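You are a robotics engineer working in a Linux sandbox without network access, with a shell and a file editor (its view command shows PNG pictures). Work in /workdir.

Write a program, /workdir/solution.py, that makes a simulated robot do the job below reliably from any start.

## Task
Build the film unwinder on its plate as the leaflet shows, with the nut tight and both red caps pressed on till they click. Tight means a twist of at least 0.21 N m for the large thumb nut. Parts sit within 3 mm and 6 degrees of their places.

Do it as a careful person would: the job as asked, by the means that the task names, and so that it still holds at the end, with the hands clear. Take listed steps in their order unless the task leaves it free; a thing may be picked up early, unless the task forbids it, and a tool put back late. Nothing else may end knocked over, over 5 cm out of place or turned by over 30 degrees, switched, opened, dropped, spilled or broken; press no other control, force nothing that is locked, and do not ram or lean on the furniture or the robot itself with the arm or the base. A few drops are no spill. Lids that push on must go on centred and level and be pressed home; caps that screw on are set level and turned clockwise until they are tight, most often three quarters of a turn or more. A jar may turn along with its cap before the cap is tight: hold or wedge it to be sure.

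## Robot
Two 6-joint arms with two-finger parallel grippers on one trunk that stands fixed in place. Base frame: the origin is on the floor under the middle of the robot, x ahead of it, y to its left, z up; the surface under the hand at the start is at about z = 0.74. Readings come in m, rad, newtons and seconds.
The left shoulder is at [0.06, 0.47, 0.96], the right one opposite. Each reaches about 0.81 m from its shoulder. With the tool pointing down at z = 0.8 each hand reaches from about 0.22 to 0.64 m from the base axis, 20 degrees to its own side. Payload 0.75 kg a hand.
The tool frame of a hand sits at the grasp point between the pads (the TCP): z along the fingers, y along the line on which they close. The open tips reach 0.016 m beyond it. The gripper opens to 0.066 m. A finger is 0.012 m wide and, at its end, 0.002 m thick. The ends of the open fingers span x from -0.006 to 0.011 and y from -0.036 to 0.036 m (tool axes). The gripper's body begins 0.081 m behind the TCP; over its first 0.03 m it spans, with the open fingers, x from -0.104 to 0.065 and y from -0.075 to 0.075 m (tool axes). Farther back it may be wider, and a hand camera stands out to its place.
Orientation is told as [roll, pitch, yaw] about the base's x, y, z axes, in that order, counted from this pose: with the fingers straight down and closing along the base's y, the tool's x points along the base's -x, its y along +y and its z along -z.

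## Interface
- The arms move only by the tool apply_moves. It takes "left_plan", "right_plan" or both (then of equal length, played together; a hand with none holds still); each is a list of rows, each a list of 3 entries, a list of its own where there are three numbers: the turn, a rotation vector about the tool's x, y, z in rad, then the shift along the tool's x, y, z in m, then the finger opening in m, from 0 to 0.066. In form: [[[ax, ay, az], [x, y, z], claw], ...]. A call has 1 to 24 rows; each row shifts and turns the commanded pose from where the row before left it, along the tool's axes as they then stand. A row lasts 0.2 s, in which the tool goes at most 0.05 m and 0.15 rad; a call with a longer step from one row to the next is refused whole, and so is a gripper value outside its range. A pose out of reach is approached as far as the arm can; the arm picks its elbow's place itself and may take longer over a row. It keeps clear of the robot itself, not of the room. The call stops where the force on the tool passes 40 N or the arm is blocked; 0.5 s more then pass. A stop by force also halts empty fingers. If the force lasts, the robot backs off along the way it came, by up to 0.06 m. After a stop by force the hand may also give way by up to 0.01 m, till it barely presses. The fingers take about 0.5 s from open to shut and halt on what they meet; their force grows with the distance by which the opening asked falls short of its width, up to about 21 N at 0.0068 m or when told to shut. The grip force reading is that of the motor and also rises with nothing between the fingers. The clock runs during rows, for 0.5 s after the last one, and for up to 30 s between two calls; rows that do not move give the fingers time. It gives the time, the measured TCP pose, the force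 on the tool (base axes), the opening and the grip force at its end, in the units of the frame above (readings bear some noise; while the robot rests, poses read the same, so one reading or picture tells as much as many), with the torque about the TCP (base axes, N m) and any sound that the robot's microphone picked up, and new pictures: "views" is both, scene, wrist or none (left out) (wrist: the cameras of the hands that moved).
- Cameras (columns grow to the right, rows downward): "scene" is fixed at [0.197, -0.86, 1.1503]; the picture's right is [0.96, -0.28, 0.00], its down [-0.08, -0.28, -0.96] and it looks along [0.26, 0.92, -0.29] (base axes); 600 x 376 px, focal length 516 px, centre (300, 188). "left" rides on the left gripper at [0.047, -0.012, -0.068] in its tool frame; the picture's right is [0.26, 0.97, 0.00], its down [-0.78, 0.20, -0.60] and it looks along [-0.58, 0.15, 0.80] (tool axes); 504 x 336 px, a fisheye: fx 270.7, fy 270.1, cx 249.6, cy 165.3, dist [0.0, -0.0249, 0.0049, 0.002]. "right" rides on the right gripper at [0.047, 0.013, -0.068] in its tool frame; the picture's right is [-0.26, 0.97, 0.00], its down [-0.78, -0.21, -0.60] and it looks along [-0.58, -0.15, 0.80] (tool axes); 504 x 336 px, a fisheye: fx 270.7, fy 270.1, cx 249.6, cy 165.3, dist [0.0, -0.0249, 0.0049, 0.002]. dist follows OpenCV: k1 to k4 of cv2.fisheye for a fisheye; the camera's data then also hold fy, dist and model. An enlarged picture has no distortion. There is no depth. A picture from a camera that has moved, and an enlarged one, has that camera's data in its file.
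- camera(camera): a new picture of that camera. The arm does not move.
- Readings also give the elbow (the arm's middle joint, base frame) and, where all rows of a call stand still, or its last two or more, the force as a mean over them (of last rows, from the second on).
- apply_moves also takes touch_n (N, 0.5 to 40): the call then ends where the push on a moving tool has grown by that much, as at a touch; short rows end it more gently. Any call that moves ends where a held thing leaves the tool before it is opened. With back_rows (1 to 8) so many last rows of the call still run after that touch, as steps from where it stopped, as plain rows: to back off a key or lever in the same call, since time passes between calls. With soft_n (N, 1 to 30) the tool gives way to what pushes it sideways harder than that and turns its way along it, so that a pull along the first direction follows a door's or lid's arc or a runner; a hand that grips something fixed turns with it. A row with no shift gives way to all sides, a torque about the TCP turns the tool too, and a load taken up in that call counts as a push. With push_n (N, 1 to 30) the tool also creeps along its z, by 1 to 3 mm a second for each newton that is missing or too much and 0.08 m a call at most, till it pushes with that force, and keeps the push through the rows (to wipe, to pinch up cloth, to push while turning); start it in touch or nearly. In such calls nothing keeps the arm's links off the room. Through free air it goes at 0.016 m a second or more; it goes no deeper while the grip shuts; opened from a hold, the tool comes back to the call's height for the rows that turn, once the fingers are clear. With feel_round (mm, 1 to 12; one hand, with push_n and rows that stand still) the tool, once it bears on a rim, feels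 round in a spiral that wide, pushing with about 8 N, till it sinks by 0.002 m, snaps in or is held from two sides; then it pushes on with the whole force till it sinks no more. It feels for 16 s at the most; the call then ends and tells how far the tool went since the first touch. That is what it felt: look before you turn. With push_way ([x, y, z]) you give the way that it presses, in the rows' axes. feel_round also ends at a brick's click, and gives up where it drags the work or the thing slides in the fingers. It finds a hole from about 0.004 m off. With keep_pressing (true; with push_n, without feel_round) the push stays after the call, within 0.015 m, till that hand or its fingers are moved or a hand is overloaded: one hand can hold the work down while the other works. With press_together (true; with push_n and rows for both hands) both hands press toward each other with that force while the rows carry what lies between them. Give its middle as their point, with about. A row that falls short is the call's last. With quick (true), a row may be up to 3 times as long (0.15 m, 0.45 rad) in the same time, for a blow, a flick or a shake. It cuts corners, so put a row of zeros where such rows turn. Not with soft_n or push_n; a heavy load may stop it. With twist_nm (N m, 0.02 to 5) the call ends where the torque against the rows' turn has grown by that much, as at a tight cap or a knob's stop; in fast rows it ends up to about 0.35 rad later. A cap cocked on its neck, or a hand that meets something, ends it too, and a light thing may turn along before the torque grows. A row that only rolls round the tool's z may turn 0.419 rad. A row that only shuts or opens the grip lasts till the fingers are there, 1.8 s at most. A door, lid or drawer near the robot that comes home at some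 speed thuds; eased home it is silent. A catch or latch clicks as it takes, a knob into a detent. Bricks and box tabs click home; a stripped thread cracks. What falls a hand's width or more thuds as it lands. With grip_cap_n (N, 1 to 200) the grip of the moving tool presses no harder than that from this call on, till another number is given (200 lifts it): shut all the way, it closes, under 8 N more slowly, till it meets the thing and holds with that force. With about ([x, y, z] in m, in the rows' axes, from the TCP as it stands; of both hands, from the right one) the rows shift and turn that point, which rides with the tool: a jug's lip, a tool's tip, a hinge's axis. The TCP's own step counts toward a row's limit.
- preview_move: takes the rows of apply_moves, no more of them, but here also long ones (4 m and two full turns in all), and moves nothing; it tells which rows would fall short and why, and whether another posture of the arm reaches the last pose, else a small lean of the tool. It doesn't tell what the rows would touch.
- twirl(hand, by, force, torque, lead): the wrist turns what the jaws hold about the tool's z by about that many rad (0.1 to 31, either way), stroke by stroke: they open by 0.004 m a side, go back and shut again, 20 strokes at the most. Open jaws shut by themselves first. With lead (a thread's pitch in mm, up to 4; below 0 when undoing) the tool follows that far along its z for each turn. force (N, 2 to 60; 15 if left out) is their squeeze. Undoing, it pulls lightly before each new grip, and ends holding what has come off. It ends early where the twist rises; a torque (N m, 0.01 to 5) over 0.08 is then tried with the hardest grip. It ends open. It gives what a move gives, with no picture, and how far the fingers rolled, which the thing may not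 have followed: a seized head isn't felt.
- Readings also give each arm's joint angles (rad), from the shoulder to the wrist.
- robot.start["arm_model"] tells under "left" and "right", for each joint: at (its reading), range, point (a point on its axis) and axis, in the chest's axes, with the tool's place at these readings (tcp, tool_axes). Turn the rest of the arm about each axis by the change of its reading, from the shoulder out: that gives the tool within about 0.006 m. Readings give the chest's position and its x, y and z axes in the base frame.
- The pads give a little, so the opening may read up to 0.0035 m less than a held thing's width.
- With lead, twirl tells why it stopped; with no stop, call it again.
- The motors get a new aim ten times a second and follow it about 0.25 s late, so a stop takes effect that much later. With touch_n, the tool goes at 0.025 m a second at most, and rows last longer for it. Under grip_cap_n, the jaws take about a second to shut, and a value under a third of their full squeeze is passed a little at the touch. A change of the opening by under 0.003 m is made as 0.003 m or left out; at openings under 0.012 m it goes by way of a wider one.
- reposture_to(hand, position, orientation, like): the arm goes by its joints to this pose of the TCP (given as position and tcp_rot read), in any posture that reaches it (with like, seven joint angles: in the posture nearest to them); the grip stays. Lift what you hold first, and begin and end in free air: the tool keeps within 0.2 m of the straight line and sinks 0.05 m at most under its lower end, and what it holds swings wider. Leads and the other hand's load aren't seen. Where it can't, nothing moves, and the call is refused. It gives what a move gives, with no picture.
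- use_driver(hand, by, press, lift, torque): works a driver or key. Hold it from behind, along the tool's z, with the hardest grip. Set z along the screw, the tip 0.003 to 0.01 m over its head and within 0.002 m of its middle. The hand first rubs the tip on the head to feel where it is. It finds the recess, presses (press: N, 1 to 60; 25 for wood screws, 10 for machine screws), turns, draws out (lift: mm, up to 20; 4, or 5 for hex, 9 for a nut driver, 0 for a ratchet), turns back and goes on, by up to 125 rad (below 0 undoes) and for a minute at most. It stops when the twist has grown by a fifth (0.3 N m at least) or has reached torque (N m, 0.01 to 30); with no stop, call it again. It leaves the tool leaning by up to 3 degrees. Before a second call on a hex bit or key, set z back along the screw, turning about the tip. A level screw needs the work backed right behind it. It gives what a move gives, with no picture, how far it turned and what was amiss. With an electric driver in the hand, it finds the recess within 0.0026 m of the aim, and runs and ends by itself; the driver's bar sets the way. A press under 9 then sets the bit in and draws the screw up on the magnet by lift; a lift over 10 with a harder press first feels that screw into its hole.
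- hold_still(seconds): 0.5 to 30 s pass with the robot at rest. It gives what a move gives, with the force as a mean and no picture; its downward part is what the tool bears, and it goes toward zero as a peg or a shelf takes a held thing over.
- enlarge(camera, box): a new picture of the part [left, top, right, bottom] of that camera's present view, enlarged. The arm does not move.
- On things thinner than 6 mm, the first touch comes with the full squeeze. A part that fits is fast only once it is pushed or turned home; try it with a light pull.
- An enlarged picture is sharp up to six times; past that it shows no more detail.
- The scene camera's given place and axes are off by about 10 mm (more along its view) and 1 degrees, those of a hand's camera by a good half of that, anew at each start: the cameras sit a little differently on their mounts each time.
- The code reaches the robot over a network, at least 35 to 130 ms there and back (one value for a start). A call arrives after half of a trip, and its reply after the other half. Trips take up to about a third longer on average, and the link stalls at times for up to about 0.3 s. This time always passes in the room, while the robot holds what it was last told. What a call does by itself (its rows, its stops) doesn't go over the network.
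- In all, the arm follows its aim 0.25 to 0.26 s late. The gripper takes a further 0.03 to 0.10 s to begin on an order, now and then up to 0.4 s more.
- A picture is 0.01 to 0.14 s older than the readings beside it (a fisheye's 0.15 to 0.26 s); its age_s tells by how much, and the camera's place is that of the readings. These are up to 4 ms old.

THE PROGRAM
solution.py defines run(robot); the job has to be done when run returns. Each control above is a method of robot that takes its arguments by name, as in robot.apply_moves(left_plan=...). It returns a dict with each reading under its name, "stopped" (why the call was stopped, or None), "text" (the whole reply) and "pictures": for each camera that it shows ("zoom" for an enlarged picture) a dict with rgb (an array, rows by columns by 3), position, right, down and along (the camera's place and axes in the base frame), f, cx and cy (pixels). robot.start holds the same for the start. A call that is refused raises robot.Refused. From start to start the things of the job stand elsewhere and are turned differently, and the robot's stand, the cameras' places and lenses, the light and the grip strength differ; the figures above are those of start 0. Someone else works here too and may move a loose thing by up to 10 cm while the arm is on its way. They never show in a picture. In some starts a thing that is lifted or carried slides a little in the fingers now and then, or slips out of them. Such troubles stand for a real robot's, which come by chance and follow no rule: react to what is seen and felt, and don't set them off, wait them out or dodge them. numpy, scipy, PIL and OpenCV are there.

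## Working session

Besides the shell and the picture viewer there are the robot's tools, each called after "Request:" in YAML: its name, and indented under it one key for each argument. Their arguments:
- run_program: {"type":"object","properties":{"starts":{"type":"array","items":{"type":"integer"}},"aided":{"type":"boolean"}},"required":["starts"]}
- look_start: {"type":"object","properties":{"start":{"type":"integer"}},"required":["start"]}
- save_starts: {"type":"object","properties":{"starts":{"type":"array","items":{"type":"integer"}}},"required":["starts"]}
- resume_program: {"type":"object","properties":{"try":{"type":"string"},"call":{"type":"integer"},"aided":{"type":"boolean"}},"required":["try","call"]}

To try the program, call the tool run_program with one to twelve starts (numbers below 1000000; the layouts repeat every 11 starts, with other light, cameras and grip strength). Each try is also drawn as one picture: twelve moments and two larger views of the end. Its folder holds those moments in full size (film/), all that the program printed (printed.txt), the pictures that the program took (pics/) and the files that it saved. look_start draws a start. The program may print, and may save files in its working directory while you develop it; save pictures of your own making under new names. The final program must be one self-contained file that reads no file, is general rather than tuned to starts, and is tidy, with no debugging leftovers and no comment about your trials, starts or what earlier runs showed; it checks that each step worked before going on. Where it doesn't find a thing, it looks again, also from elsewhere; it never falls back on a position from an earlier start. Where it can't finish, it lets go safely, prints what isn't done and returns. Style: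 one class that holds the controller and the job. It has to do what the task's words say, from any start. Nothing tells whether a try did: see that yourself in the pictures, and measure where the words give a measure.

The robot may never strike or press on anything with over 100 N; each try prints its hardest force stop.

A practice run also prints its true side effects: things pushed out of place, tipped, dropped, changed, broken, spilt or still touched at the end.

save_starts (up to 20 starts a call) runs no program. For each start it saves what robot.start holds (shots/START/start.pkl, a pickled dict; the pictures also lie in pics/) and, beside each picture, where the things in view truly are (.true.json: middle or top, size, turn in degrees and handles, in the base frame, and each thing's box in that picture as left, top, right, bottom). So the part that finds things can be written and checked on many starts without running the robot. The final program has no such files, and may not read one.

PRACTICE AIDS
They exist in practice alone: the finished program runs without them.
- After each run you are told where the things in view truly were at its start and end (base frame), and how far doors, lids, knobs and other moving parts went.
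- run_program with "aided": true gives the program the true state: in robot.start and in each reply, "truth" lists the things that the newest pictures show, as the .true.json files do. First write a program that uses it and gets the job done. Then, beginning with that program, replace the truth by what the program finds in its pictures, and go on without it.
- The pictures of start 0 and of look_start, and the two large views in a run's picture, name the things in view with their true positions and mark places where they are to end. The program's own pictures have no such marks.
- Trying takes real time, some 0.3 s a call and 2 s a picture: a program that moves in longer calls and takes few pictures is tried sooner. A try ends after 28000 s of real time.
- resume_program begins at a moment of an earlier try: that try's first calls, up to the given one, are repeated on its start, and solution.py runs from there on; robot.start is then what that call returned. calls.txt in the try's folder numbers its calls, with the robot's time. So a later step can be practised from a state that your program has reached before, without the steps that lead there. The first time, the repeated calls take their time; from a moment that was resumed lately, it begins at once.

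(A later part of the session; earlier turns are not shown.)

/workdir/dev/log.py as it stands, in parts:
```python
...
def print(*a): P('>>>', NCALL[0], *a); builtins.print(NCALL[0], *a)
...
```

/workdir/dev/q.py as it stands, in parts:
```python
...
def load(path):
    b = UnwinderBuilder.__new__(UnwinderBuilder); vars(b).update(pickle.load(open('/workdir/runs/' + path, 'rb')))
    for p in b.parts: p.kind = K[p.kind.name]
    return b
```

```bash
cd /workdir && cat src/h_hand.py src/i_fast.py
```

```text
    # --------------------------------------------------------------------------------------------- handling

    def seat(self, part, level=None):
        """The place on a part's post at a level over the plate; without one, where the part is to come to rest."""
        return carried(self.plate, (*part.post, part.level if level is None else level))

    def from_seat(self, part, frame):
        """How far a frame lies beside a part's seat, and how far above."""
        offset = frame[:3, 3] - self.seat(part)
        return np.linalg.norm(offset[:2]), offset[2]

    def costs(self, part, place, post=None):
        top = self.plate[2, 3] + SPINDLE_TOP + 8 * MM if post else CARRY_HEIGHT
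        return grip_costs(self.arms.values(), part.kind, place, max(top - place[2], 0), self.heights(part, post))

    def free_places(self, part):
        room = cv2.distanceTransform(np.uint8(self.heights(part) < TABLE + MM), cv2.DIST_L2, 5) * CELL
        places = np.array([(x, y, TABLE) for x in np.arange(0.29, 0.5, 0.02) for y in np.arange(-0.3, 0.21, 0.02)])
        places = places[room[cell_of(places)] > part.kind.radius + 15 * MM]
        return places[::len(places) // 30 + 1]

    def plan(self, part):
        """How to take a part to its seat or, if no one grip reaches both, to a free place on the way."""
        taking, leaving = self.costs(part, part.frame[:3, 3]), self.costs(part, self.seat(part), part.post)
        if part.kind is NUT:
            leaving = {way: np.max([np.roll(row, shift) for shift in range(7)], axis=0) for way, row in leaving.items()}
        for tried in part.tries:
            discourage(taking, tried.way, tried.taking)
            discourage(leaving, tried.way, tried.leaving)
        best = best_transfer(taking, leaving)
        best.stop = None
        if best.cost > RELAY_COST + 1:
            for stop in self.free_places(part):
                between = self.costs(part, stop)
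                first = best_transfer(taking, between)
                first.cost, first.stop = first.cost + best_transfer(between, leaving).cost + RELAY_COST, stop
                best = min(best, first, key=lambda each: each.cost)
        if not np.isfinite(best.cost):
            self.doubt(part, "is out of reach")
        return best

    def doubt(self, part, reason):
        self.mistaken.append((part.kind.name, part.frame))
        part.frame = None
        raise Mishap(f"the {part.kind.name} {reason}")

    def lower(self, arm, goal, point, step, slack=0.0):
        """Lowers the tool onto the goal, steering a point of it on the way. False if it meets something first.

        Sideways misses within the slack are left alone: there a post does the guiding.
        The lowest pose is kept as the arm's touch.
        """
        if apart(self.within_reach(arm, goal), goal) > MM:
            raise Mishap(f"the {arm.hand} arm does not reach that far")
        free, easy = [FRICTION_PUSH] * 2, arm.aim
        for _ in range(40):
            miss, arm.touch = self.miss(arm, goal, point), self.tool(arm)
            if miss[2] > -0.5 * MM:
                return True
            off = np.linalg.norm(miss[:2]) + 1e-9
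            down = min(step, max(-0.5 * miss[2], 1.5 * MM))
            self.correct(arm, np.r_[0.6 * miss[:2] * max(1 - slack / off, 0), -down, 0.6 * miss[3:]], point)
            push = self.force(arm)[2] - np.median(free)
            sank = self.miss(arm, goal, point)[2] - miss[2] > 0.5 * down
            if push > (2.5 * TOUCH if sank else TOUCH):
                break
            if sank and push < TOUCH:
                free.append(self.force(arm)[2])
                easy = arm.aim
        arm.touch = self.tool(arm)
        self.send(arm, [easy])
        return False

    def peck(self, arm, goal, point):
        """Lifts a part off what it touched, sets it down again over the goal and rubs it round. True if it sinks."""
        easy, way, level = arm.aim, arm.way, carried(arm.touch, point)[2]
        over = np.r_[self.miss(arm, goal, point)[:2], level - carried(self.tool(arm), point)[2]]
        shifts = [(over[2] + 3 * MM) * UP] + [over + height * MM * UP for height in (3, 3, 1, -1, -2)]
        shifts += list(arc_edge(over - 3 * MM * UP, 0.9 * MM, 8, None)[0]) + [over - 3 * MM * UP]
        self.follow(arm, [arm.angles + self.fine_step(arm, shift, point) for shift in shifts])
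        if carried(self.tool(arm), point)[2] < level - 1.2 * MM:
            return True
        self.send(arm, [easy])
        arm.way = way
        return False

    def best_fit(self, view, part, guesses, spread, span):
        """The best fit of a part from a number of guesses; a very good one ends the search."""
        fits = []
        for guess, reach in [(guess, reach) for guess in guesses for reach in (span, 0)]:
            fits.append(fit_part(view, part.kind, guess, spread, reach, lambda points: self.hidden(view, points, part)))
            if fits[-1].share > 0.85:
                break
        fit = max(fits, key=lambda each: each.share * min(each.count, 60))
        return fit.frame if fit.share > 0.55 and fit.count > 35 else None

    def measure(self, arm, part):
        """Finds a standing part in a close picture, to a fraction of a millimetre."""
        kind, (x, y) = part.kind, part.frame[:2, 3]
        view = self.look_at(arm, carried(part.frame, (0, 0, kind.height / 2)), kind.radius + kind.height / 2 + 25 * MM)
        found = find_parts([view], kind, (x - 0.09, x + 0.09, y - 0.09, y + 0.09))
        guesses = [part.frame] + [frame for _, frame in found if np.linalg.norm(frame[:2, 3] - (x, y)) < 0.03]
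        frame = self.best_fit(view, part, guesses, [0.01, 0.01, 0.003, 0.015, 0.015, 0.001], 10 * MM)
        if frame is None:
            self.doubt(part, "is not where it was seen")
        part.frame = pose(frame[:3, 3])

    def inspect(self, arm, part, level):
        """Looks for a part on its post, first near a level. True if it is there."""
        kind = part.kind
        view = self.look_at(arm, self.seat(part, level + kind.height / 2), kind.radius + kind.height / 2 + 25 * MM)
        levels = [level, *np.arange(part.level, self.top_of(part) + MM, 7 * MM)]
        part.frame = self.best_fit(view, part, [pose(self.seat(part, each)) for each in levels],
                                   [0.002, 0.002, 0.004, 0.05, 0.05, 0.001], 5 * MM)
        return self.on_post(part)

    def on_post(self, part):
        return part.frame is not None and self.from_seat(part, part.frame)[0] < 5 * MM

    @staticmethod
    def top_of(part):
        return SPINDLE_TOP if part.post == SPINDLE_AT else POST_TOP

    def approach(self, arm, part, grip, heading):
        """Measures a part from a safe height and from just above, and goes down round it with open fingers."""
        pad, over = (0, 0, TIP_Z), part.kind.depth + 22 * MM

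        def goal(height=0.0):
            return turned_to(part.frame[:3, 3] + height * UP, heading) @ grip

        self.engage(arm)
        self.rise(arm, TRAVEL_HEIGHT)
        height = max(TRAVEL_HEIGHT - goal()[2, 3], over + 15 * MM)
        self.glide(arm, [goal() @ pose((0, 0, height / goal()[2, 2]))], 0.045, FULL_OPENING)
        self.measure(arm, part)
        self.glide(arm, [goal(height), goal(over + 8 * MM)], opening=finger_gap(part.kind))
        self.settle(arm, goal(over), pad, 3 * MM, 4 * MM, 4 * MM)
        self.measure(arm, part)
        self.settle(arm, goal(over - 8 * MM), pad, 1.5 * MM, 3 * MM, 8 * MM)
        self.lower(arm, goal(), pad, 6 * MM)
        if self.miss(arm, goal(), pad)[2] < -3 * MM:
            raise Mishap(f"the fingers met something at the {part.kind.name}")
        self.settle(arm, goal(), pad, 1.0 * MM, 3 * MM, 3 * MM, 4)

    def grip(self, arm, part, grip, heading):
        self.set_opening(arm, part.kind.width - SQUEEZE)
        arm.load, part.held = part, inverse(self.tool(arm)) @ turned_to(part.frame[:3, 3], heading)
        part.held[1, 3] = inverse(grip)[1, 3]
        self.check_hold(arm)

    def holds(self, arm):
        return abs(self.width(arm) + 1.5 * MM - arm.load.kind.width) < 3 * MM

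    def check_hold(self, arm):
        if not self.holds(arm):
            raise Mishap(f"the {arm.load.kind.name} is not held")

    def held_frame(self, arm):
        return self.tool(arm) @ arm.load.held

    def lift(self, arm, height=CARRY_HEIGHT):
        """Raises the held part's foot to a height."""
        self.rise(arm, self.tool(arm)[2, 3] + height - self.held_frame(arm)[2, 3])
        self.check_hold(arm)

    def gauge(self, arm):
        """Measures how the part sits between the fingers. False if it can't be made out."""
        part, kind = arm.load, arm.load.kind
        view = self.look_at(arm, carried(self.held_frame(arm), (0, 0, kind.height / 2)),
                            kind.radius + kind.height / 2 + 12 * MM)
        self.check_hold(arm)
        pad = pose((np.mean(TIP_X), 0, TIP_Z - 4 * MM))
        slides = [pose((x * MM, 0, z * MM), rotation([0, turn, 0])) for x, z, turn in SLIDES]
        frame = self.best_fit(view, part, [view.tool @ pad @ slide @ inverse(pad) @ part.held for slide in slides],
                              [0.003] * 3 + [0.06, 0.06, 0.001], 4 * MM)
        if frame is not None:
            part.held = inverse(view.tool) @ frame
        return frame is not None

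    def carrying(self, arm, place, heading):
        """The tool pose that stands the held part upright at a place."""
        return turned_to(place, heading) @ inverse(arm.load.held)

    def carry(self, arm, place, heading):
        self.glide(arm, [self.carrying(arm, np.r_[place[:2], max(CARRY_HEIGHT, place[2])], heading)])
        if place[2] < CARRY_HEIGHT - 0.03:
            self.glide(arm, [self.carrying(arm, place + 8 * MM * UP, heading)])
        self.settle(arm, self.carrying(arm, place, heading), arm.load.held[:3, 3], 2 * MM, 4 * MM, 5 * MM)
        self.check_hold(arm)

    def let_go(self, arm):
        part, arm.load = arm.load, None
        part.frame = pose((self.tool(arm) @ part.held)[:3, 3])
        self.set_opening(arm, finger_gap(part.kind) - 2 * MM)

    def withdraw(self, arm):
        tool = self.tool(arm)
        self.glide(arm, [raised(tool, 8 * MM), raised(tool, 30 * MM)], 0.01)

    def put_down(self, arm, place, heading):
        self.carry(arm, place + 15 * MM * UP, heading)
        self.gauge(arm)
        goal = self.within_reach(arm, self.carrying(arm, place - 15 * MM * UP, heading))
        self.lower(arm, goal, arm.load.held[:3, 3], 4 * MM)
        self.let_go(arm)
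        self.withdraw(arm)

    def thread_on(self, arm, part, heading):
        """Lowers the held part over its post until it rests at its level."""
        hover = self.top_of(part) + 13 * MM
        for _ in range(3):
            self.lift(arm, self.seat(part, hover)[2])
            self.carry(arm, self.seat(part, hover), heading)
            self.sight_plate(self.look_at(arm, self.plate[:3, 3], 0.13), self.plate, (8, 4, 3))
            if not self.gauge(arm):
                raise Mishap(f"the {part.kind.name} sits badly in the fingers")
            self.settle(arm, self.carrying(arm, self.seat(part, hover), heading), part.held[:3, 3], MM, 10 * MM, 7 * MM, 6)
            if self.work_down(arm, part, heading):
                return
        raise Mishap(f"the {part.kind.name} does not go on")

    def work_down(self, arm, part, heading):
        """Lowers a part past the post's tip and shoulder, pecking round where it catches. True at its level."""
        foot, deepest = part.held[:3, 3], part.level - 4 * MM
        guided = max(self.top_of(part) - 18 * MM, deepest)

        def over(axis, level):
            return self.carrying(arm, np.r_[axis[:2], self.plate[2, 3] + level], heading)

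        for index in range(PECKS):
            axis = self.seat(part) + rotation(2.4 * index * UP) @ (0.8 * MM * np.sqrt(max(index - 1, 0)), 0, 0)
            if index == 0 or self.peck(arm, over(axis, 0), foot):
                if self.lower(arm, over(axis, guided), foot, 2.5 * MM, 0.2 * MM):
                    self.lower(arm, over(self.held_frame(arm)[:3, 3], deepest), foot, 5 * MM, MM)
                self.check_hold(arm)
                beside, above = self.from_seat(part, arm.touch @ part.held)
                if above < (5 if part.kind is CAP else 2.5) * MM:
                    return beside < 5 * MM
        return False

    # -------------------------------------------------------------------------------------------- fastening

    def snapped(self, since):
        return any(word in sound for sound in self.sounds[since:] for word in ("snap", "click"))

    def press_cap(self, arm, since):
        """Pushes the held cap down, step by step, until it is heard to click. False if it doesn't."""
        easy = arm.aim
        for _ in range(20):
            if self.snapped(since) or self.force(arm)[2] > CAP_PUSH:
                break
            self.correct(arm, np.r_[-1.5 * MM * UP, 0, 0, 0], arm.load.held[:3, 3])
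        self.send(arm, [easy])
        return self.snapped(since)

    def start_nut(self, arm, nut, heading):
        """Turns the held nut into the thread, keeping it centred and lightly pressed."""
        foot, place = nut.held[:3, 3], self.seat(nut, self.held_frame(arm)[2, 3] - self.plate[2, 3])
        for turned in np.arange(0.1, 0.95, 0.1):
            miss = self.miss(arm, self.carrying(arm, place, heading - turned), foot)
            miss[2] = np.clip((self.force(arm)[2] - FRICTION_PUSH - 3) * 0.25 * MM, -1.5 * MM, 1.5 * MM)
            self.correct(arm, miss * (0.6, 0.6, 1, 1, 1, 1), foot)

    def swing(self, arm, place, grip, first, last):
        """Turns the hand about the spindle from one heading to another."""
        headings = np.linspace(first, last, int(abs(first - last) / 0.098) + 2)[1:]
        self.glide(arm, [turned_to(place, heading) @ grip for heading in headings])

    @staticmethod
    def is_tight(nut):
        """Whether the twists felt show it, despite their noise: the lower they are, the more of them it takes."""
        return any(np.sum(np.array(nut.twists) > twist) >= count for twist, count in ((HARD, 1), (FIRM, 3), (TIGHT, 8)))

    def wring(self, arm, nut, place, grip, stroke):
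        """One stroke in short steps, till the nut is tight or the fingers skid round it. Gives the last heading."""
        headings = np.linspace(stroke.first, stroke.last, int((stroke.first - stroke.last) / 0.15) + 2)
        for first, last in zip(headings, headings[1:]):
            self.swing(arm, place, grip, first, last)
            nut.twists.append(self.twist(arm))
            skidded = apart(self.tool(arm), turned_to(place, last) @ grip) > 4.5 * MM
            if self.is_tight(nut) or skidded and max(nut.twists[-3:]) > TIGHT / 1.5:
                break
        return last

    def tighten(self, nut):
        """Runs the nut down stroke by stroke, measuring it between them, until it is down and tight."""
        stroke = best_stroke(self.costs(nut, self.seat(nut, NUT_SEAT), nut.post))
        arm, grip, pad = self.arms[stroke.hand], grip_pose(NUT, stroke.lean, 0), (0, 0, TIP_Z)
        advance = PITCH * (stroke.first - stroke.last) / (2 * np.pi)
        self.approach(arm, nut, grip, stroke.first)
        levels = []
        while len(levels) < 20 * MM / advance:
            levels.append(nut.frame[2, 3] - self.plate[2, 3])
            place, heading = self.seat(nut, levels[-1]), stroke.last
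            self.grip(arm, nut, grip, stroke.first)
            if levels[-1] > NUT_SEAT + advance + 0.8 * MM:
                self.swing(arm, place - MM * UP, grip, stroke.first, stroke.last)
            else:
                heading = self.wring(arm, nut, place, grip, stroke)
            self.let_go(arm)
            if self.is_tight(nut):
                return self.withdraw(arm)
            self.swing(arm, place, grip, heading, stroke.first)
            self.settle(arm, turned_to(place, stroke.first) @ grip, pad, 1.5 * MM, 3 * MM, 4 * MM, 4)
            if not self.inspect(arm, nut, levels[-1]):
                raise Mishap("the thumb nut left the spindle")
        raise Mishap("the thumb nut does not get tight")

    # ---------------------------------------------------------------------------------------------- the job

    def search(self, part):
        """Looks for a part on its post, then over the whole bench from several places."""
        if part.held is not None:
            arm = min(self.arms.values(), key=lambda each: np.linalg.norm(self.seat(part) - each.shoulder))
            self.view_plate(arm, self.plate, *PLATE_VIEWS[0])
            if self.inspect(arm, part, part.level):
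                return
        self.searches += 1
        self.take_stock(self.overview(SURVEY_SHIFTS[self.searches % len(SURVEY_SHIFTS)]))
        if part.frame is None:
            raise Mishap(f"the {part.kind.name} was not found")

    def mount(self, part):
        """Takes a part to its post, or to a free place on the way there."""
        plan = self.plan(part)
        hand, lean, side = plan.way
        arm, grip = self.arms[hand], grip_pose(part.kind, lean, side)
        part.tries.append(plan)
        self.approach(arm, part, grip, plan.taking)
        self.grip(arm, part, grip, plan.taking)
        self.lift(arm)
        if plan.stop is not None:
            return self.put_down(arm, plan.stop, plan.leaving)
        since = len(self.sounds)
        self.thread_on(arm, part, plan.leaving)
        if part.kind is NUT:
            self.start_nut(arm, part, plan.leaving)
        elif part.kind is CAP and not self.press_cap(arm, since):
            raise Mishap("the red cap did not click")
        self.let_go(arm)
        self.withdraw(arm)
        part.fastened = part.kind is not NUT
        if not self.inspect(arm, part, part.level):
            raise Mishap(f"the {part.kind.name} is not seen on its post")

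    def advance(self, part):
        """Does what a part needs next, and notes whether it is then fitted."""
        if part.frame is None:
            self.search(part)
        elif part.kind is NUT and self.on_post(part):
            self.tighten(part)
            part.fitted = True
        elif self.on_post(part) and self.from_seat(part, part.frame)[1] < 2.5 * MM and (part.fastened or part.kind is not CAP):
            part.frame, part.fitted = pose(self.seat(part)), True
        else:
            self.mount(part)

    def recover(self):
        """Frees both hands after a mishap: what they still hold is put down, and they go up into free air."""
        for arm in self.arms.values():
            part = arm.load
            if part is not None:
                beside, above = self.from_seat(part, self.held_frame(arm))
                if not self.holds(arm):
                    self.let_go(arm)
                    part.frame = None
                elif beside < 3 * MM and above < MM and (part.kind is not CAP or part.fastened):
                    self.let_go(arm)
                else:
                    self.lift(arm)
                    self.regain(arm)
                    rows = [(self.costs(part, place)[part.tries[-1].way], place) for place in self.free_places(part)]
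                    row, place = min(rows, key=lambda each: each[0].min())
                    self.put_down(arm, place, HEADINGS[row.argmin()])
            self.rise(arm, TRAVEL_HEIGHT + 0.02)
            self.regain(arm)

    def persist(self, step, done):
        """Repeats a step until it is done, recovering from mishaps. Gives up after too many of them."""
        mishaps = []
        for _ in range(4 * MISHAPS):
            try:
                if mishaps and mishaps[-1]:
                    self.recover()
                    mishaps.append(None)
                if done():
                    return
                step()
            except Mishap as mishap:
                print(f"Mishap: {mishap}")
                mishaps.append(mishap)
                if sum(map(bool, mishaps)) >= MISHAPS:
                    break
        raise Mishap(next((str(each) for each in reversed(mishaps) if each), "no progress"))

    def build(self):
        try:
            self.persist(self.survey, lambda: self.clutter is not None)
            for part in self.parts:
                self.persist(lambda: self.advance(part), lambda: part.fitted)
            print("The film unwinder is built.")
        except Mishap as mishap:
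            missing = [part.kind.name for part in self.parts if not part.fitted] or ["all parts"]
            print(f"Giving up: {mishap}. Not fitted: {', '.join(missing)}.")
        try:
            self.persist(lambda: [self.recover()] + [self.park(arm) for arm in self.arms.values()],
                         lambda: all(arm.parked for arm in self.arms.values()))
        except Mishap as mishap:
            print(f"The hands could not be parked: {mishap}.")


def run(robot):
    UnwinderBuilder(robot).build()
```

```bash
cd /workdir && cat src/c_edges.py src/d_maps.py; cat dev/log.py
```

```text
# ------------------------------------------------------------------------------------ fitting models to edges

def project(view, points):
    local = carried(inverse(view.camera), points)
    return local[..., :2] / np.maximum(local[..., 2:], 1e-4) * view.focal + view.centre


def sample(image, pixels, outside=0):
    grid = np.float32(pixels - 0.5)
    return cv2.remap(image, grid[..., 0], grid[..., 1], cv2.INTER_LINEAR, borderValue=outside)


def brightness(colour):
    return (colour[..., 0] + colour[..., 1] + colour[..., 2]) / 3


def blueness(colour):
    return (colour[..., 2] - colour[..., 0]) / (brightness(colour) + 20)


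def tinted(colours, tints, loosely=False):
    """Which colours lie in one of the boxes; taken loosely, they may also be in shade or pale with glare."""
    hue, saturation, value = np.moveaxis(cv2.cvtColor(np.float32(colours) / 255, cv2.COLOR_RGB2HSV), 2, 0)
    hue = (hue + 60) % 360 - 60
    boxes = [np.multiply(box, (1, 1, 0.15, 1, 0.4, 1)) + (-5, 5, 0, 0, 0, 0) for box in tints] if loosely else tints
    return np.any([(box[0] <= hue) & (hue <= box[1]) & (box[2] <= saturation) & (saturation <= box[3])
                   & (box[4] <= value) & (value <= box[5] + 0.01) for box in boxes], axis=0)


def line_edge(start, end, outward, count, test):
    """An edge is its sample points, their tangents, their outward sides and a test of the colours across it."""
    start, end = np.asarray(start, float), np.asarray(end, float)
    points = start + (end - start) * (np.arange(count)[:, None] + 0.5) / count
    return points, np.tile(unit(end - start), (count, 1)), np.tile(np.asarray(outward, float), (count, 1)), test


def arc_edge(middle, radius, count, test, first=0.0, last=2 * np.pi):
    angles = first + (last - first) * (np.arange(count) + 0.5) / count
    outward = np.c_[np.cos(angles), np.sin(angles), np.zeros(count)]
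    return np.asarray(middle) + radius * outward, np.cross(UP, outward), outward, test


def facing_arc(middle, radius, eye):
    """First and last angle of the side of an upright cylinder that faces the eye."""
    towards = eye[:2] - np.asarray(middle)[:2]
    half = np.arccos(min(radius / max(np.linalg.norm(towards), 1e-9), 1.0))
    return bearing(towards) - half, bearing(towards) + half


def flank_edges(middle, radius, low, high, eye, count, test):
    """The two outlines of an upright cylinder."""
    first, last = facing_arc(middle, radius, eye)
    edges = []
    for angle in (first, last) if last - first > 1 else ():
        outward = np.array([np.cos(angle), np.sin(angle), 0])
        foot = np.r_[middle[:2], 0] + radius * outward
        edges.append(line_edge(foot + low * UP, foot + high * UP, outward, count, test))
    return edges


def plate_edges(eye, black_side):
    """The plate's outline and, once it is known which way round it lies, its marks and the posts' flanks."""
    def outline(inner, outer):
        return (blueness(inner) < 0.22) & (brightness(inner) > 50) & (blueness(outer) > blueness(inner) + 0.22)

    def darker(inner, outer):
        return (brightness(inner) < 0.8 * brightness(outer)) & (np.abs(blueness(outer)) < 0.22)

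    def lighter(inner, outer):
        ratio = brightness(outer) / (brightness(inner) + 1)
        return (ratio < 0.96) & (ratio > 0.5) & (np.abs(blueness(outer)) < 0.22)

    edges = []
    for axis, sign in ((0, -1), (0, 1), (1, -1), (1, 1)):
        outward, along = sign * np.eye(3)[axis], PLATE_HALF[1 - axis] * np.eye(3)[1 - axis]
        bevel = 1.7 * MM if eye @ outward > PLATE_HALF[axis] else 0.55 * MM
        middle = outward * PLATE_HALF[axis] - bevel * UP
        edges.append(line_edge(middle - along, middle + along, outward, 36 - 12 * axis, outline))
    if black_side is not None:
        for side, at in enumerate(POSTS_AT):
            edges.append(arc_edge((*at, 0), MARK_RADIUS, 36, darker if side == black_side else lighter))
            edges += flank_edges(at, 3.95 * MM, 3 * MM, 42 * MM, eye, 8, darker)
        edges += flank_edges(SPINDLE_AT, 5.95 * MM, 3 * MM, 47 * MM, eye, 14, darker)
    return edges


def finger_edges(opening):
    def outline(inner, outer):
        return (brightness(inner) < 80) & (brightness(outer) > brightness(inner) + 25)

    edges, length = [], 28 * MM
    for side in (-1, 1):
        back, front = (np.array([x, side * opening / 2, TIP_Z]) for x in TIP_X)
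        corner = front + (0, side * TIP_THICKNESS, 0)
        edges += [line_edge(back + (MM, 0, 0), front - (MM, 0, 0), (0, -0.3 * side, 1), 10, outline),
                  line_edge(back, back + length * np.array([-SPREAD_BACK, side * SPREAD_IN, -1]),
                            (-0.3, -side, 0), 20, outline),
                  line_edge(corner, corner + length * np.array([SPREAD_FRONT, side * SPREAD_OUT, -1]),
                            (1, 0.3 * side, 0.5), 20, outline)]
    return edges


def part_edges(kind, eye, strict):
    """A part's outline and bore; unless strict, also the edges that lie between two of its own faces."""
    def outline(inner, outer):
        alike = tinted(outer, kind.tints) & ~((kind.tints is BLACK) & (brightness(outer) > 2 * brightness(inner) + 25))
        return tinted(inner, kind.tints, not strict) & ~(strict & alike)

    def bore(inner, outer):
        return tinted(outer, CARD if kind is ROLL else kind.tints, not strict) & (
            ~tinted(inner, kind.tints + CARD) | (brightness(inner) < (0.8 if strict else 1.0) * brightness(outer)))

    def core(inner, outer):
        return tinted(inner, CARD) & ~tinted(outer, CARD)

    edges = [arc_edge((0, 0, height), radius, 48, core) for radius, height in kind.rims]
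    if kind.bore and eye[2] > kind.height:
        edges.append(arc_edge((0, 0, kind.height), kind.bore, 32, bore))
    for radius, low, high in kind.solid:
        first, last = facing_arc((0, 0), radius, eye)
        if kind.smooth and high - low > MM and low == 0:
            edges += [arc_edge((0, 0, high), radius, 32, outline, last, first + 2 * np.pi),
                      arc_edge((0, 0, low), radius, 24, outline, first, last)]
            if high - low > 5 * MM:
                edges += flank_edges((0, 0), radius, low + MM, high - MM, eye, int(2 + (high - low) / (3 * MM)), outline)
                edges += [] if strict else [arc_edge((0, 0, high), radius, 24, outline, first, last)]
        elif not strict or not kind.smooth:
            edges.append(arc_edge((0, 0, high), radius, 40, outline))
    shown = [~behind_part(kind, eye, points, -0.3 * MM) for points, *_ in edges]
    return [(points[keep], tangents[keep], outward[keep], test)
            for (points, tangents, outward, test), keep in zip(edges, shown) if keep.any()]


def behind_part(kind, eye, points, margin, bore=0):
    """Which points a part hides from the eye, all in the part's frame; with bore, not those seen in its mouth."""
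    hidden = np.any([behind_cylinder(eye, points, radius + margin, low - margin, high + margin)
                     for radius, low, high in kind.solid], axis=0)
    return hidden & ~behind_cylinder(eye, points, bore - margin, kind.height - MM, kind.height) if bore else hidden


def behind_fingers(view, points, margin=0.7 * MM):
    """Which points the camera's own fingers hide."""
    shape = points.shape[:-1]
    to_tool = inverse(view.tool)
    eye = carried(to_tool, view.camera[:3, 3])
    rays = carried(to_tool, points.reshape(-1, 3)) - eye
    hidden = np.zeros(len(rays), bool)
    for side in (-1, 1):
        half = view.opening / 2
        faces = np.array([(0, 0, 1, TIP_Z), (0, 0, -1, 0.085),
                          (1, 0, SPREAD_FRONT, TIP_X[1] + SPREAD_FRONT * TIP_Z),
                          (-1, 0, SPREAD_BACK, SPREAD_BACK * TIP_Z - TIP_X[0]),
                          (0, side, SPREAD_OUT, half + TIP_THICKNESS + SPREAD_OUT * TIP_Z),
                          (0, -side, -SPREAD_IN, -half - SPREAD_IN * TIP_Z)])
        closing = rays @ faces[:, :3].T
        crossing = (faces[:, 3] + margin - faces[:, :3] @ eye) / np.where(closing == 0, 1e-12, closing)
        enter = np.where(closing < 0, crossing, 0).max(axis=1)
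        hidden |= enter < np.minimum(np.where(closing >= 0, crossing, 1).min(axis=1), 1)
    return hidden.reshape(shape)


def behind_cylinder(eye, points, radius, low, high):
    """Which points an upright cylinder about the origin hides from the eye."""
    rays = points - eye
    square = np.maximum((rays[..., :2] ** 2).sum(axis=-1), 1e-12)
    nearest = -(rays[..., :2] @ eye[:2]) / square
    inside = nearest ** 2 - (eye[:2] @ eye[:2] - radius ** 2) / square
    half = np.sqrt(np.maximum(inside, 0))
    rise = np.where(rays[..., 2] == 0, 1e-12, rays[..., 2])
    levels = np.array([(low - eye[2]) / rise, (high - eye[2]) / rise])
    enter = np.maximum(np.maximum(nearest - half, levels.min(axis=0)), 0)
    return (inside > 0) & (enter < np.minimum(np.minimum(nearest + half, levels.max(axis=0)), 1))


def match_edges(view, frame, edges, span, hidden):
    """Searches across each visible sample of the edges, span pixels either way, for the edge in the picture."""
    matches, offsets = [], np.arange(-span, span + 1)
    for local, tangents, outward, test in edges:
        points = carried(frame, local)
        pixels = project(view, points)
        normals = unit(project(view, carried(frame, local + 1e-4 * tangents)) - pixels)[:, ::-1] * (1, -1)
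        outwards = project(view, carried(frame, local + 1e-4 * outward)) - pixels
        normals *= np.where((normals * outwards).sum(axis=1) < 0, -1, 1)[:, None]
        visible = (pixels > 4).all(axis=1) & (pixels < np.array(view.image.shape[1::-1]) - 4).all(axis=1)
        visible &= ~hidden(points)
        if not visible.any():
            continue
        local, pixels, normals = local[visible], pixels[visible], normals[visible]
        probes = pixels[:, None] + normals[:, None] * np.arange(-span - 3, span + 4)[:, None]
        colours = sample(view.image, np.clip(probes, 0.5, np.array(view.image.shape[1::-1]) - 0.5))
        contrast = np.linalg.norm(colours[:, 2:] - colours[:, :-2], axis=2)
        before, here, after = contrast[:, 1:-3], contrast[:, 2:-2], contrast[:, 3:-1]
        merit = here * ((here >= before) & (here >= after) & test(colours[:, :-6], colours[:, 6:]))
        merit *= np.exp(-0.5 * (offsets / (0.8 * span)) ** 2)
        best = (np.arange(len(local)), merit.argmax(axis=1))
        fraction = 0.5 * (before - after)[best] / np.minimum((before + after - 2 * here)[best], -1e-6)
        matches.append((local, pixels + normals * (offsets[best[1]] + fraction)[:, None], normals, merit[best] > 4))
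    if not matches:
        return np.zeros((0, 3)), np.zeros((0, 2)), np.zeros((0, 2)), np.zeros(0, bool)
    return [np.concatenate(column) for column in zip(*matches)]


def fit_model(view, edges_for, guess, spread, spans, hidden):
    """Moves a rigid model from its guessed frame onto the picture's edges, coarse to fine.

    Gives the frame, what the picture tells of it (inverse covariance), and how many and what share of the
    visible samples lie on an edge.
    """
    frame, prior = guess, np.diag(1 / np.square(spread))
    fit = SimpleNamespace(frame=guess, information=np.zeros((6, 6)), count=0, share=0.0)
    for span in spans:
        eye = carried(inverse(frame), view.camera[:3, 3])
        local, pixels, normals, found = match_edges(view, frame, edges_for(eye), span, hidden)
        if found.sum() < 8:
            return SimpleNamespace(frame=guess, information=np.zeros((6, 6)), count=0, share=0.0)
        local, pixels, normals = local[found], pixels[found], normals[found]
        for scale in np.maximum(span / np.array([2, 3, 5, 7, 7]), 0.5):
            misses, matrix = slope(lambda step: ((project(view, carried(nudged(frame, step), local)) - pixels)
                                                 * normals).sum(axis=1), np.zeros(6))
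            weighted = matrix.T / (scale ** 2 + misses ** 2) / 4
            fit.information = weighted @ matrix
            frame = nudged(frame, np.linalg.solve(fit.information + prior,
                                                  prior @ gap(guess, frame) - weighted @ misses))
        fit.frame, fit.count = frame, int((np.abs(misses) < max(1.2, view.focal / 500)).sum())
        fit.share = fit.count / len(found)
    return fit


def fit_part(view, kind, guess, spread, span, hidden):
    """Fits a part that may lie up to span, in metres, from where it is guessed to be.

    Without a span the guess is taken to be close, and all the part's edges are used from the start.
    """
    scale = view.focal / np.linalg.norm(guess[:3, 3] - view.camera[:3, 3])
    spans = [int(each) for each in (span or 1.5 * MM) * scale * 0.5 ** np.array([0, 0, 1, 2, 3, 4]) if each > 5] + [5]
    rough = fit_model(view, lambda eye: part_edges(kind, eye, span > 0), guess, spread, spans, hidden)
    return fit_model(view, lambda eye: part_edges(kind, eye, False), rough.frame, spread, (4, 3), hidden)


# ------------------------------------------------------------------------------------------ finding things

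def bench_map(view, area, height, cell):
    """The picture laid flat on a level plane: colours, and where the picture shows that plane at all."""
    xs, ys = np.arange(area[0], area[1], cell), np.arange(area[2], area[3], cell)
    points = np.dstack([*np.meshgrid(xs, ys, indexing="ij"), np.full((len(xs), len(ys)), height)])
    pixels = project(view, points)
    seen = (pixels > 1).all(axis=2) & (pixels < np.array(view.image.shape[1::-1]) - 1).all(axis=2)
    seen[seen] = ~behind_fingers(view, points[seen], 3 * MM)
    for part in view.covers:
        to_part = inverse(part.frame)
        seen[seen] = ~behind_part(part.kind, carried(to_part, view.camera[:3, 3]), carried(to_part, points[seen]), 4 * MM)
    return sample(view.image, np.clip(pixels, -9, 9999)), seen


def bare_bench(view, colours):
    """Which colours are the bench's own, rather than its dim reflection in something dark."""
    return tinted(colours, BENCH) & (colours[..., 1] > 0.47 * view.exposure)


def mean_under(kernel, mask, seen):
    """Mean of a mask under a kernel at every cell, and the share of the kernel that is seen there."""
    kernel = np.float32(kernel) / kernel.sum()
    share = cv2.filter2D(np.float32(seen), -1, kernel, borderType=cv2.BORDER_CONSTANT)
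    total = cv2.filter2D(np.float32(mask * seen), -1, kernel, borderType=cv2.BORDER_CONSTANT)
    return total / np.maximum(share, 1e-3), share


def find_plate(view, area, cell=4 * MM):
    """Best place for a grey rectangle of the plate's size on the blue bench: score and frame."""
    colours, seen = bench_map(view, area, TABLE + PLATE_THICKNESS, cell)
    grey = (np.abs(blueness(colours)) < 0.22) & (brightness(colours) > 60)
    bench = blueness(colours) > 0.3
    xs, ys = np.meshgrid(*[np.arange(-35, 36) * cell] * 2, indexing="ij")
    best = (0.0, None)
    for heading in np.radians(np.arange(-90, 90, 5)):
        beyond = np.maximum(np.abs(xs * np.cos(heading) + ys * np.sin(heading)) - PLATE_HALF[0],
                            np.abs(ys * np.cos(heading) - xs * np.sin(heading)) - PLATE_HALF[1])
        inner, share = mean_under(beyond < 0, grey, seen)
        outer, _ = mean_under((beyond > 0) & (beyond < 20 * MM), bench, seen)
        score = inner * outer * np.minimum(share / 0.8, 1)
        i, j = np.unravel_index(score.argmax(), score.shape)
        if score[i, j] > best[0]:
            best = (score[i, j], pose((area[0] + i * cell, area[2] + j * cell, TABLE + PLATE_THICKNESS),
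                                      rotation(heading * UP)))
    return best


def find_black_mark(view, plate):
    """The plate's frame turned so that the posts lie at its -y end, and which of them has the black mark."""
    choices = []
    for frame in (plate, plate @ pose(axes=rotation(np.pi * UP))):
        for side, at in enumerate(POSTS_AT):
            ring = carried(frame, arc_edge((*at, 0), 0.65 * MARK_RADIUS, 24, None)[0])
            shown = ring[~behind_fingers(view, ring, 4 * MM)]
            if len(shown) > 12:
                choices.append((np.median(brightness(sample(view.image, project(view, shown)[None]))), frame, side))
    choices.sort(key=lambda choice: choice[0])
    if len(choices) < 3 or choices[0][0] > 0.65 * choices[1][0]:
        return None, None
    return choices[0][1:]


def outline_scores(kind, stance, eye, own, bare, seen):
    """How well a part that stands at each cell of a map explains the colours in and around its outline."""
    reach = int((kind.radius + 2 * kind.height + 8 * MM) / CELL)
    steps = np.arange(-reach, reach + 1) * CELL
    to_part = inverse(stance)
    cells = carried(to_part, np.dstack([*np.meshgrid(steps, steps, indexing="ij"), np.zeros((len(steps),) * 2)]))
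    eye = carried(to_part, eye)
    inside = behind_part(kind, eye, cells, -1 * MM, kind.bore)
    around = behind_part(kind, eye, cells, 7 * MM) & ~behind_part(kind, eye, cells, 2 * MM)
    inner, share = mean_under(inside, own, seen)
    outer, ring = mean_under(around, np.where(bare, 1, np.where(own, 0, 0.4)), seen)
    return inner * outer ** 2 * np.minimum(np.minimum(share, ring) / 0.5, 1)


def find_parts(views, kind, area, stance=np.eye(4)):
    """Frames in which the views show a part on the bench, with their scores, best first.

    The stance is the part's frame as it rests on a level plane at the origin.
    """
    least, pad = 0.4 * (kind.radius ** 2 - kind.bore ** 2) / CELL ** 2, int((kind.radius + kind.height) / CELL) + 8
    sharp = broad = weights = 0
    for view in views:
        colours, seen = bench_map(view, area, TABLE, CELL)
        scores, own, bare = np.zeros(seen.shape, np.float32), tinted(colours, kind.tints), bare_bench(view, colours)
        _, _, blobs, middles = cv2.connectedComponentsWithStats(np.uint8(own & seen))
        for (left, top, wide, high, size), (j, i) in zip(blobs[1:], middles[1:]):
            if size > least:
                window = np.s_[max(top - pad, 0):top + high + pad, max(left - pad, 0):left + wide + pad]
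                eye = view.camera[:3, 3] - (area[0] + i * CELL, area[2] + j * CELL, TABLE)
                scores[window] = np.maximum(scores[window],
                                            outline_scores(kind, stance, eye, own[window], bare[window], seen[window]))
        weight = np.clip(2 * cv2.blur(np.float32(seen), (pad, pad)) - 1, 0, 1) ** 2
        sharp, weights = sharp + weight * scores, weights + weight
        broad = broad + weight * cv2.dilate(scores, np.ones((7, 7)))
    scores = broad / np.maximum(weights, 0.3)
    merit = scores + 0.5 * sharp / np.maximum(weights, 0.3)
    peaks = np.argwhere((merit >= cv2.dilate(merit, np.ones((15, 15)))) & (scores > 0.25))
    found = [(scores[i, j], pose((area[0] + i * CELL, area[2] + j * CELL, TABLE)) @ stance) for i, j in peaks]
    return sorted(found, key=lambda each: -each[0])


import pickle, time, traceback, builtins, os
np.set_printoptions(linewidth=220, suppress=True, precision=1)
OUT = open('log.txt', 'w')
def P(*a): builtins.print(*a, file=OUT, flush=True)
def print(*a): P('>>>', NCALL[0], *a); builtins.print(NCALL[0], *a)
NCALL = [0]; KEYS = set(); VIEWS = []; TRUTH = [None]
class Counted:
    def __init__(s, r): s.r = r; s.start = r.start; s.Refused = r.Refused; KEYS.update(r.start)
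    def __getattr__(s, n):
        f = getattr(s.r, n)
        def g(**k):
            NCALL[0] += 1
            out = f(**k)
            if out.get('truth'): TRUTH[0] = out['truth']
            new = [x for x in out if x not in KEYS and not any(w in x for w in ('joints allow', 'mean force', 'times; it', 'stops so far', 'truth'))]
            if new or out.get('stopped'): P('   !!', NCALL[0], n, {x: out[x] for x in new}, out.get('stopped'))
            return out
        return g
def traced(name, show=None):
    f = getattr(UnwinderBuilder, name)
    def g(self, *a, **k):
        n0 = NCALL[0]; r = f(self, *a, **k)
        P(f'[{n0}-{NCALL[0]} t={self.reading["clock"]:.0f}] {name}', r if isinstance(r, (bool, np.bool_, float, str)) else '', show(self, r, *a, **k) if show else '')
        return r
    setattr(UnwinderBuilder, name, g)
def onp(s, p): return carried(inverse(s.plate), p) * 1e3
_correct = UnwinderBuilder.correct
def correct(self, arm, miss, point, *a, **k):
    p0 = carried(self.tool(arm), point); r = _correct(self, arm, miss, point, *a, **k); p = carried(self.tool(arm), point)
    P('      c', NCALL[0], 'ask', miss[:3] * 1e3, 'got', (p - p0) * 1e3, 'at', onp(self, p), 'F', self.force(arm), 'lead', (arm.aim - arm.angles) * 1e3, 'w %.1f' % (self.width(arm) * 1e3))
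    return r
UnwinderBuilder.correct = correct
_look = UnwinderBuilder.look
def look(self, arm, box):
    v = _look(self, arm, box); v.call = NCALL[0]; VIEWS.append(v); return v
UnwinderBuilder.look = look
_fit_part = fit_part
def fit_part(view, kind, guess, *a, **k):
    f = _fit_part(view, kind, guess, *a, **k)
    if f.share * min(f.count, 60) >= getattr(view, 'best', 0): view.fit = (kind.name, guess, f.frame); view.best = f.share * min(f.count, 60)
    P('    fit', NCALL[0], kind.name, 'share %.2f n %d' % (f.share, f.count), 'moved', gap(f.frame, guess) * 1e3, 'tilt', f.frame[:2, 2] * 1e3); return f
_fit_plate = UnwinderBuilder.fit_plate
def fit_plate(self, view, guess, spans):
    f = _fit_plate(self, view, guess, spans); P('    plate', NCALL[0], view.arm.hand, 'share %.2f n %d' % (f.share, f.count), 'moved', gap(f.frame, guess) * 1e3); return f
UnwinderBuilder.fit_plate = fit_plate
_best_stroke = best_stroke
def best_stroke(c): r = _best_stroke(c); P('stroke', {k: (np.round(v, 2) if isinstance(v, float) else v) for k, v in vars(r).items()}); return r
for n in ('settle', 'lower', 'peck'): traced(n, lambda s, r, arm, goal, point, *a, **k: s.miss(arm, goal, point) * 1e3)
traced('plan', lambda s, r, part: (part.kind.name, r.way[0], np.round([*r.way[1:], r.cost, r.taking, r.leaving], 2).tolist(), r.stop))
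traced('take_stock', lambda s, r, *a: [(p.kind.name, None if p.frame is None else np.round(p.frame[:3, 3] * 1e3).astype(int).tolist()) for p in s.parts])
traced('grip', lambda s, r, arm, *a: 'width %.1f force %.1f' % (s.width(arm) * 1e3, s.reading[arm.hand + '_grip_force']))
traced('inspect', lambda s, r, arm, part, *a: (part.kind.name, None if part.frame is None else onp(s, part.frame[:3, 3])))
traced('work_down', lambda s, r, arm, part, *a: (part.kind.name, onp(s, s.held_frame(arm)[:3, 3])))
traced('wring', lambda s, r, arm, nut, *a: (np.array(nut.twists[-14:]) * 100).round().astype(int).tolist())
traced('swing', lambda s, r, arm, place, grip, a, z: ('h %.2f' % z, onp(s, (s.tool(arm) @ inverse(grip))[:3, 3]), s.force(arm), 'tw %.2f Mz %.2f w %.1f' % (s.twist(arm), s.reading[arm.hand + '_moment'][2], s.width(arm) * 1e3)))
for n in ('thread_on', 'let_go', 'gauge', 'measure', 'survey', 'press_cap', 'start_nut', 'tighten', 'recover', 'put_down', 'search'): traced(n)
def save(b, name='state'):
    d = dict(vars(b)); d['robot'] = d['reading'] = None
    pickle.dump(d, open(f'{name}.pkl', 'wb'))
def dump():
    for v in VIEWS: v.image = np.uint8(v.image + .5); v.covers = [SimpleNamespace(kind=p.kind, frame=p.frame) for p in v.covers]
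    pickle.dump(VIEWS, open('views.pkl', 'wb'))
def restore(robot, path):
    b = UnwinderBuilder.__new__(UnwinderBuilder); r, rd = Counted(robot), (robot.start if 'left_position' in robot.start else robot.hold_still(seconds=.5)); KEYS.update(rd)
    vars(b).update(pickle.load(open(path, 'rb'))); b.robot, b.reading = r, rd
    for a in b.arms.values(): b.read_joints(a)
    K = {k.name: k for k in (WASHER, HUB, ROLL, DISC, NUT, WHITE_ROLLER, BLACK_ROLLER, CAP)}
    for p in b.parts: p.kind = K[p.kind.name]
    return b
_glide = UnwinderBuilder.glide
def glide(self, arm, goals, *a, **k):
    r = _glide(self, arm, goals, *a, **k)
    P('      g', NCALL[0], arm.hand[0], 'to', goals[-1][:3, 3] * 1e3, 'miss', self.miss(arm, goals[-1], (0, 0, 0)) * 1e3, 'lead', (arm.aim - arm.angles) * 1e3, 'q3 %.2f' % arm.angles[2], 'F', self.force(arm), 'edges', np.array(arm.edges) * 1e3)
    return r
UnwinderBuilder.glide = glide
_best_fit = UnwinderBuilder.best_fit
def best_fit(self, view, part, guesses, spread, span):
    view.task = dict(kind=part.kind.name, guesses=guesses, spread=spread, span=span, others=[(p.kind.name, view.tool @ p.held if p is view.arm.load else p.frame) for p in self.parts if p is not part and p.frame is not None], seat=self.seat(part), held=part is view.arm.load)
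    return _best_fit(self, view, part, guesses, spread, span)
UnwinderBuilder.best_fit = best_fit
_advance = UnwinderBuilder.advance
def advance(self, part):
    save(self, f'at{NCALL[0]}'); P('ADVANCE', NCALL[0], part.kind.name); return _advance(self, part)
UnwinderBuilder.advance = advance
def run(robot):
    try:
        if os.path.exists('/workdir/dev/resume.txt'):
            path = open('/workdir/dev/resume.txt').read().strip(); b = restore(robot, '/workdir/runs/' + path); NCALL[0] = int(path.split('at')[-1][:-4]); b.build()
        else: UnwinderBuilder(Counted(robot)).build()
    except Exception: P(traceback.format_exc()); raise
    finally: dump()
```

```bash
cd /workdir && ls shots runs dev; ls shots/*/pics | head -20; cat dev/hmap.py dev/q.py L.sh; python3 - <<'E'
import json,glob
for f in sorted(glob.glob('shots/*/pics/*scene*.true.json'))[:12]:
    d=json.load(open(f))
    print(f)
    ts = d if isinstance(d,list) else d.get('things',d)
    for t in ts:
        print('  ',{k:v for k,v in t.items() if k!='box'})
    break
E
```

```text
dev:
arm0.py
base.py
cams.pkl
cams2.pkl
cams3.pkl
col.py
d1.py
dims.py
e1.py
e2.py
e3.py
e4.py
edge0.py
fing.py
fit0.py
fit1.py
fit2.py
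fit3.py
h1.py
h2.py
h3.py
h4.py
hmap.py
j1.py
j2.py
j3.py
j4.py
j5.py
kin0.py
kin1.py
log.py
mkreg.py
multi.py
p1.py
p2.py
plot.py
q.py
reg.py
regshow.py
show.py
stock.py
stock2.py
t_find.py
t_fit.py
t_lead.py
t_plan.py
wb.py

runs:
020_start3
021_start3
022_start3
023_start22
023_start23
023_start24
023_start25
023_start26
023_start27
024_start28
024_start29
024_start30
024_start31
024_start32
024_start33
024_start34
024_start35
024_start36
024_start37
024_start38
025_start39
025_start40
025_start41
025_start42
025_start43
025_start44
025_start45
025_start46
025_start47
025_start48
025_start49

shots:
0
1
10
2
3
4
5
6
7
8
9
shots/0/pics:
000_left.json
000_left.png
000_left.true.json
000_right.json
000_right.png
000_right.true.json
000_scene.json
000_scene.png
000_scene.true.json

shots/1/pics:
000_left.json
000_left.png
000_left.true.json
000_right.json
000_right.png
000_right.true.json
000_scene.json
000_scene.png
import sys; sys.path.insert(0,'/workdir/dev')
from q import *
def hmap(b, extra=None, s=2):
    H = b.heights()
    im = cv2.applyColorMap(np.uint8(np.clip((H - TABLE) / 0.15, 0, 1) * 255), cv2.COLORMAP_JET)
    im = cv2.resize(im, None, fx=s, fy=s, interpolation=cv2.INTER_NEAREST)
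    if extra is not None:
        for p in extra:
            r, c = cell_of(p); cv2.circle(im, (int(c) * s, int(r) * s), 2, (255, 255, 255), -1)
    return im[::-1, ::-1].copy()
import sys, pickle; sys.path.insert(0, '/workdir')
from lib import *
np.set_printoptions(linewidth=200, suppress=True, precision=3)
K = {k.name: k for k in (WASHER, HUB, ROLL, DISC, NUT, WHITE_ROLLER, BLACK_ROLLER, CAP)}
def load(path):
    b = UnwinderBuilder.__new__(UnwinderBuilder); vars(b).update(pickle.load(open('/workdir/runs/' + path, 'rb')))
    for p in b.parts: p.kind = K[p.kind.name]
    return b
#!/bin/bash
# L.sh run from to [width]: log lines between two call numbers
python3 - "$@" <<'PY'
import sys, re
run, a, b = sys.argv[1], int(sys.argv[2]), int(sys.argv[3]); w = int(sys.argv[4]) if len(sys.argv) > 4 else 175; n = 0
for l in open(f'/workdir/runs/{run}/log.txt'):
    m = re.match(r'\s*(?:[cg]|fit|plate|!!|>>>|ADVANCE) (\d+)', l) or re.match(r'\[\d+-(\d+)', l)
    if m: n = int(m.group(1))
    if a <= n <= b: print(re.sub(r'\[ ', '[', re.sub(r' +', ' ', l.strip().replace('array', '')))[:w])
PY
shots/0/pics/000_scene.true.json
   {'name': 'brake washer', 'centre': [0.625, -0.157, 0.744], 'size': [0.04, 0.04, 0.008], 'yaw': 161.0, 'tilt': 0, 'foot_top_z': [0.74, 0.748]}
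   {'name': 'roll hub', 'centre': [0.28, -0.224, 0.756], 'size': [0.104, 0.104, 0.032], 'yaw': -105.0, 'tilt': 0, 'foot_top_z': [0.74, 0.772]}
   {'name': 'guard film roll', 'centre': [0.322, 0.089, 0.755], 'size': [0.104, 0.104, 0.03], 'yaw': -88.0, 'tilt': 0, 'foot_top_z': [0.74, 0.77]}
   {'name': 'clamp disc', 'centre': [0.248, -0.064, 0.747], 'size': [0.092, 0.092, 0.015], 'yaw': -46.0, 'tilt': 0, 'foot_top_z': [0.74, 0.755]}
   {'name': 'black guide roller', 'centre': [0.474, -0.236, 0.762], 'size': [0.022, 0.022, 0.044], 'yaw': -136.0, 'tilt': 0, 'foot_top_z': [0.74, 0.784]}
   {'name': 'white guide roller', 'centre': [0.625, -0.223, 0.762], 'size': [0.022, 0.022, 0.044], 'yaw': -103.0, 'tilt': 0, 'foot_top_z': [0.74, 0.784]}
   {'name': 'large thumb nut', 'centre': [0.367, -0.096, 0.747], 'size': [0.03, 0.03, 0.014], 'yaw': 87.0, 'tilt': 0, 'foot_top_z': [0.74, 0.754]}
   {'name': 'red end cap', 'centre': [0.524, -0.284, 0.747], 'size': [0.018, 0.018, 0.015], 'yaw': -118.0, 'tilt': 0, 'foot_top_z': [0.74, 0.755]}
   {'name': 'red end cap', 'centre': [0.606, -0.048, 0.747], 'size': [0.018, 0.018, 0.015], 'yaw': -147.0, 'tilt': 0, 'foot_top_z': [0.74, 0.755]}
   {'name': 'yellow lead', 'centre': [0.326, 0.179, 0.743], 'corners': [[0.238, 0.192, 0.742], [0.239, 0.161, 0.742], [0.429, 0.157, 0.746], [0.429, 0.201, 0.746]], 'top_z': 0.746}
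   {'name': 'yellow plug', 'centre': [0.451, 0.157, 0.746], 'size': [0.012, 0.012, 0.048], 'yaw': 90.0, 'tilt': 90, 'foot_top_z': [0.74, 0.752]}
   {'name': 'yellow plug', 'centre': [0.451, 0.201, 0.746], 'size': [0.012, 0.012, 0.048], 'yaw': 90.0, 'tilt': 90, 'foot_top_z': [0.74, 0.752]}
   {'name': 'blue lead', 'centre': [0.326, 0.267, 0.743], 'corners': [[0.238, 0.286, 0.742], [0.241, 0.251, 0.742], [0.429, 0.245, 0.746], [0.429, 0.289, 0.746]], 'top_z': 0.746}
   {'name': 'red tape gun', 'centre': [0.409, -0.421, 0.769], 'size': [0.307, 0.125, 0.058], 'yaw': 10.0, 'tilt': 0, 'foot_top_z': [0.74, 0.798], 'handles': [[0.32, -0.454, 0.769]]}
   {'name': 'blue plug', 'centre': [0.451, 0.245, 0.746], 'size': [0.012, 0.012, 0.048], 'yaw': 90.0, 'tilt': 90, 'foot_top_z': [0.74, 0.752]}
   {'name': 'blue plug', 'centre': [0.451, 0.289, 0.746], 'size': [0.012, 0.012, 0.048], 'yaw': 90.0, 'tilt': 90, 'foot_top_z': [0.74, 0.752]}
```

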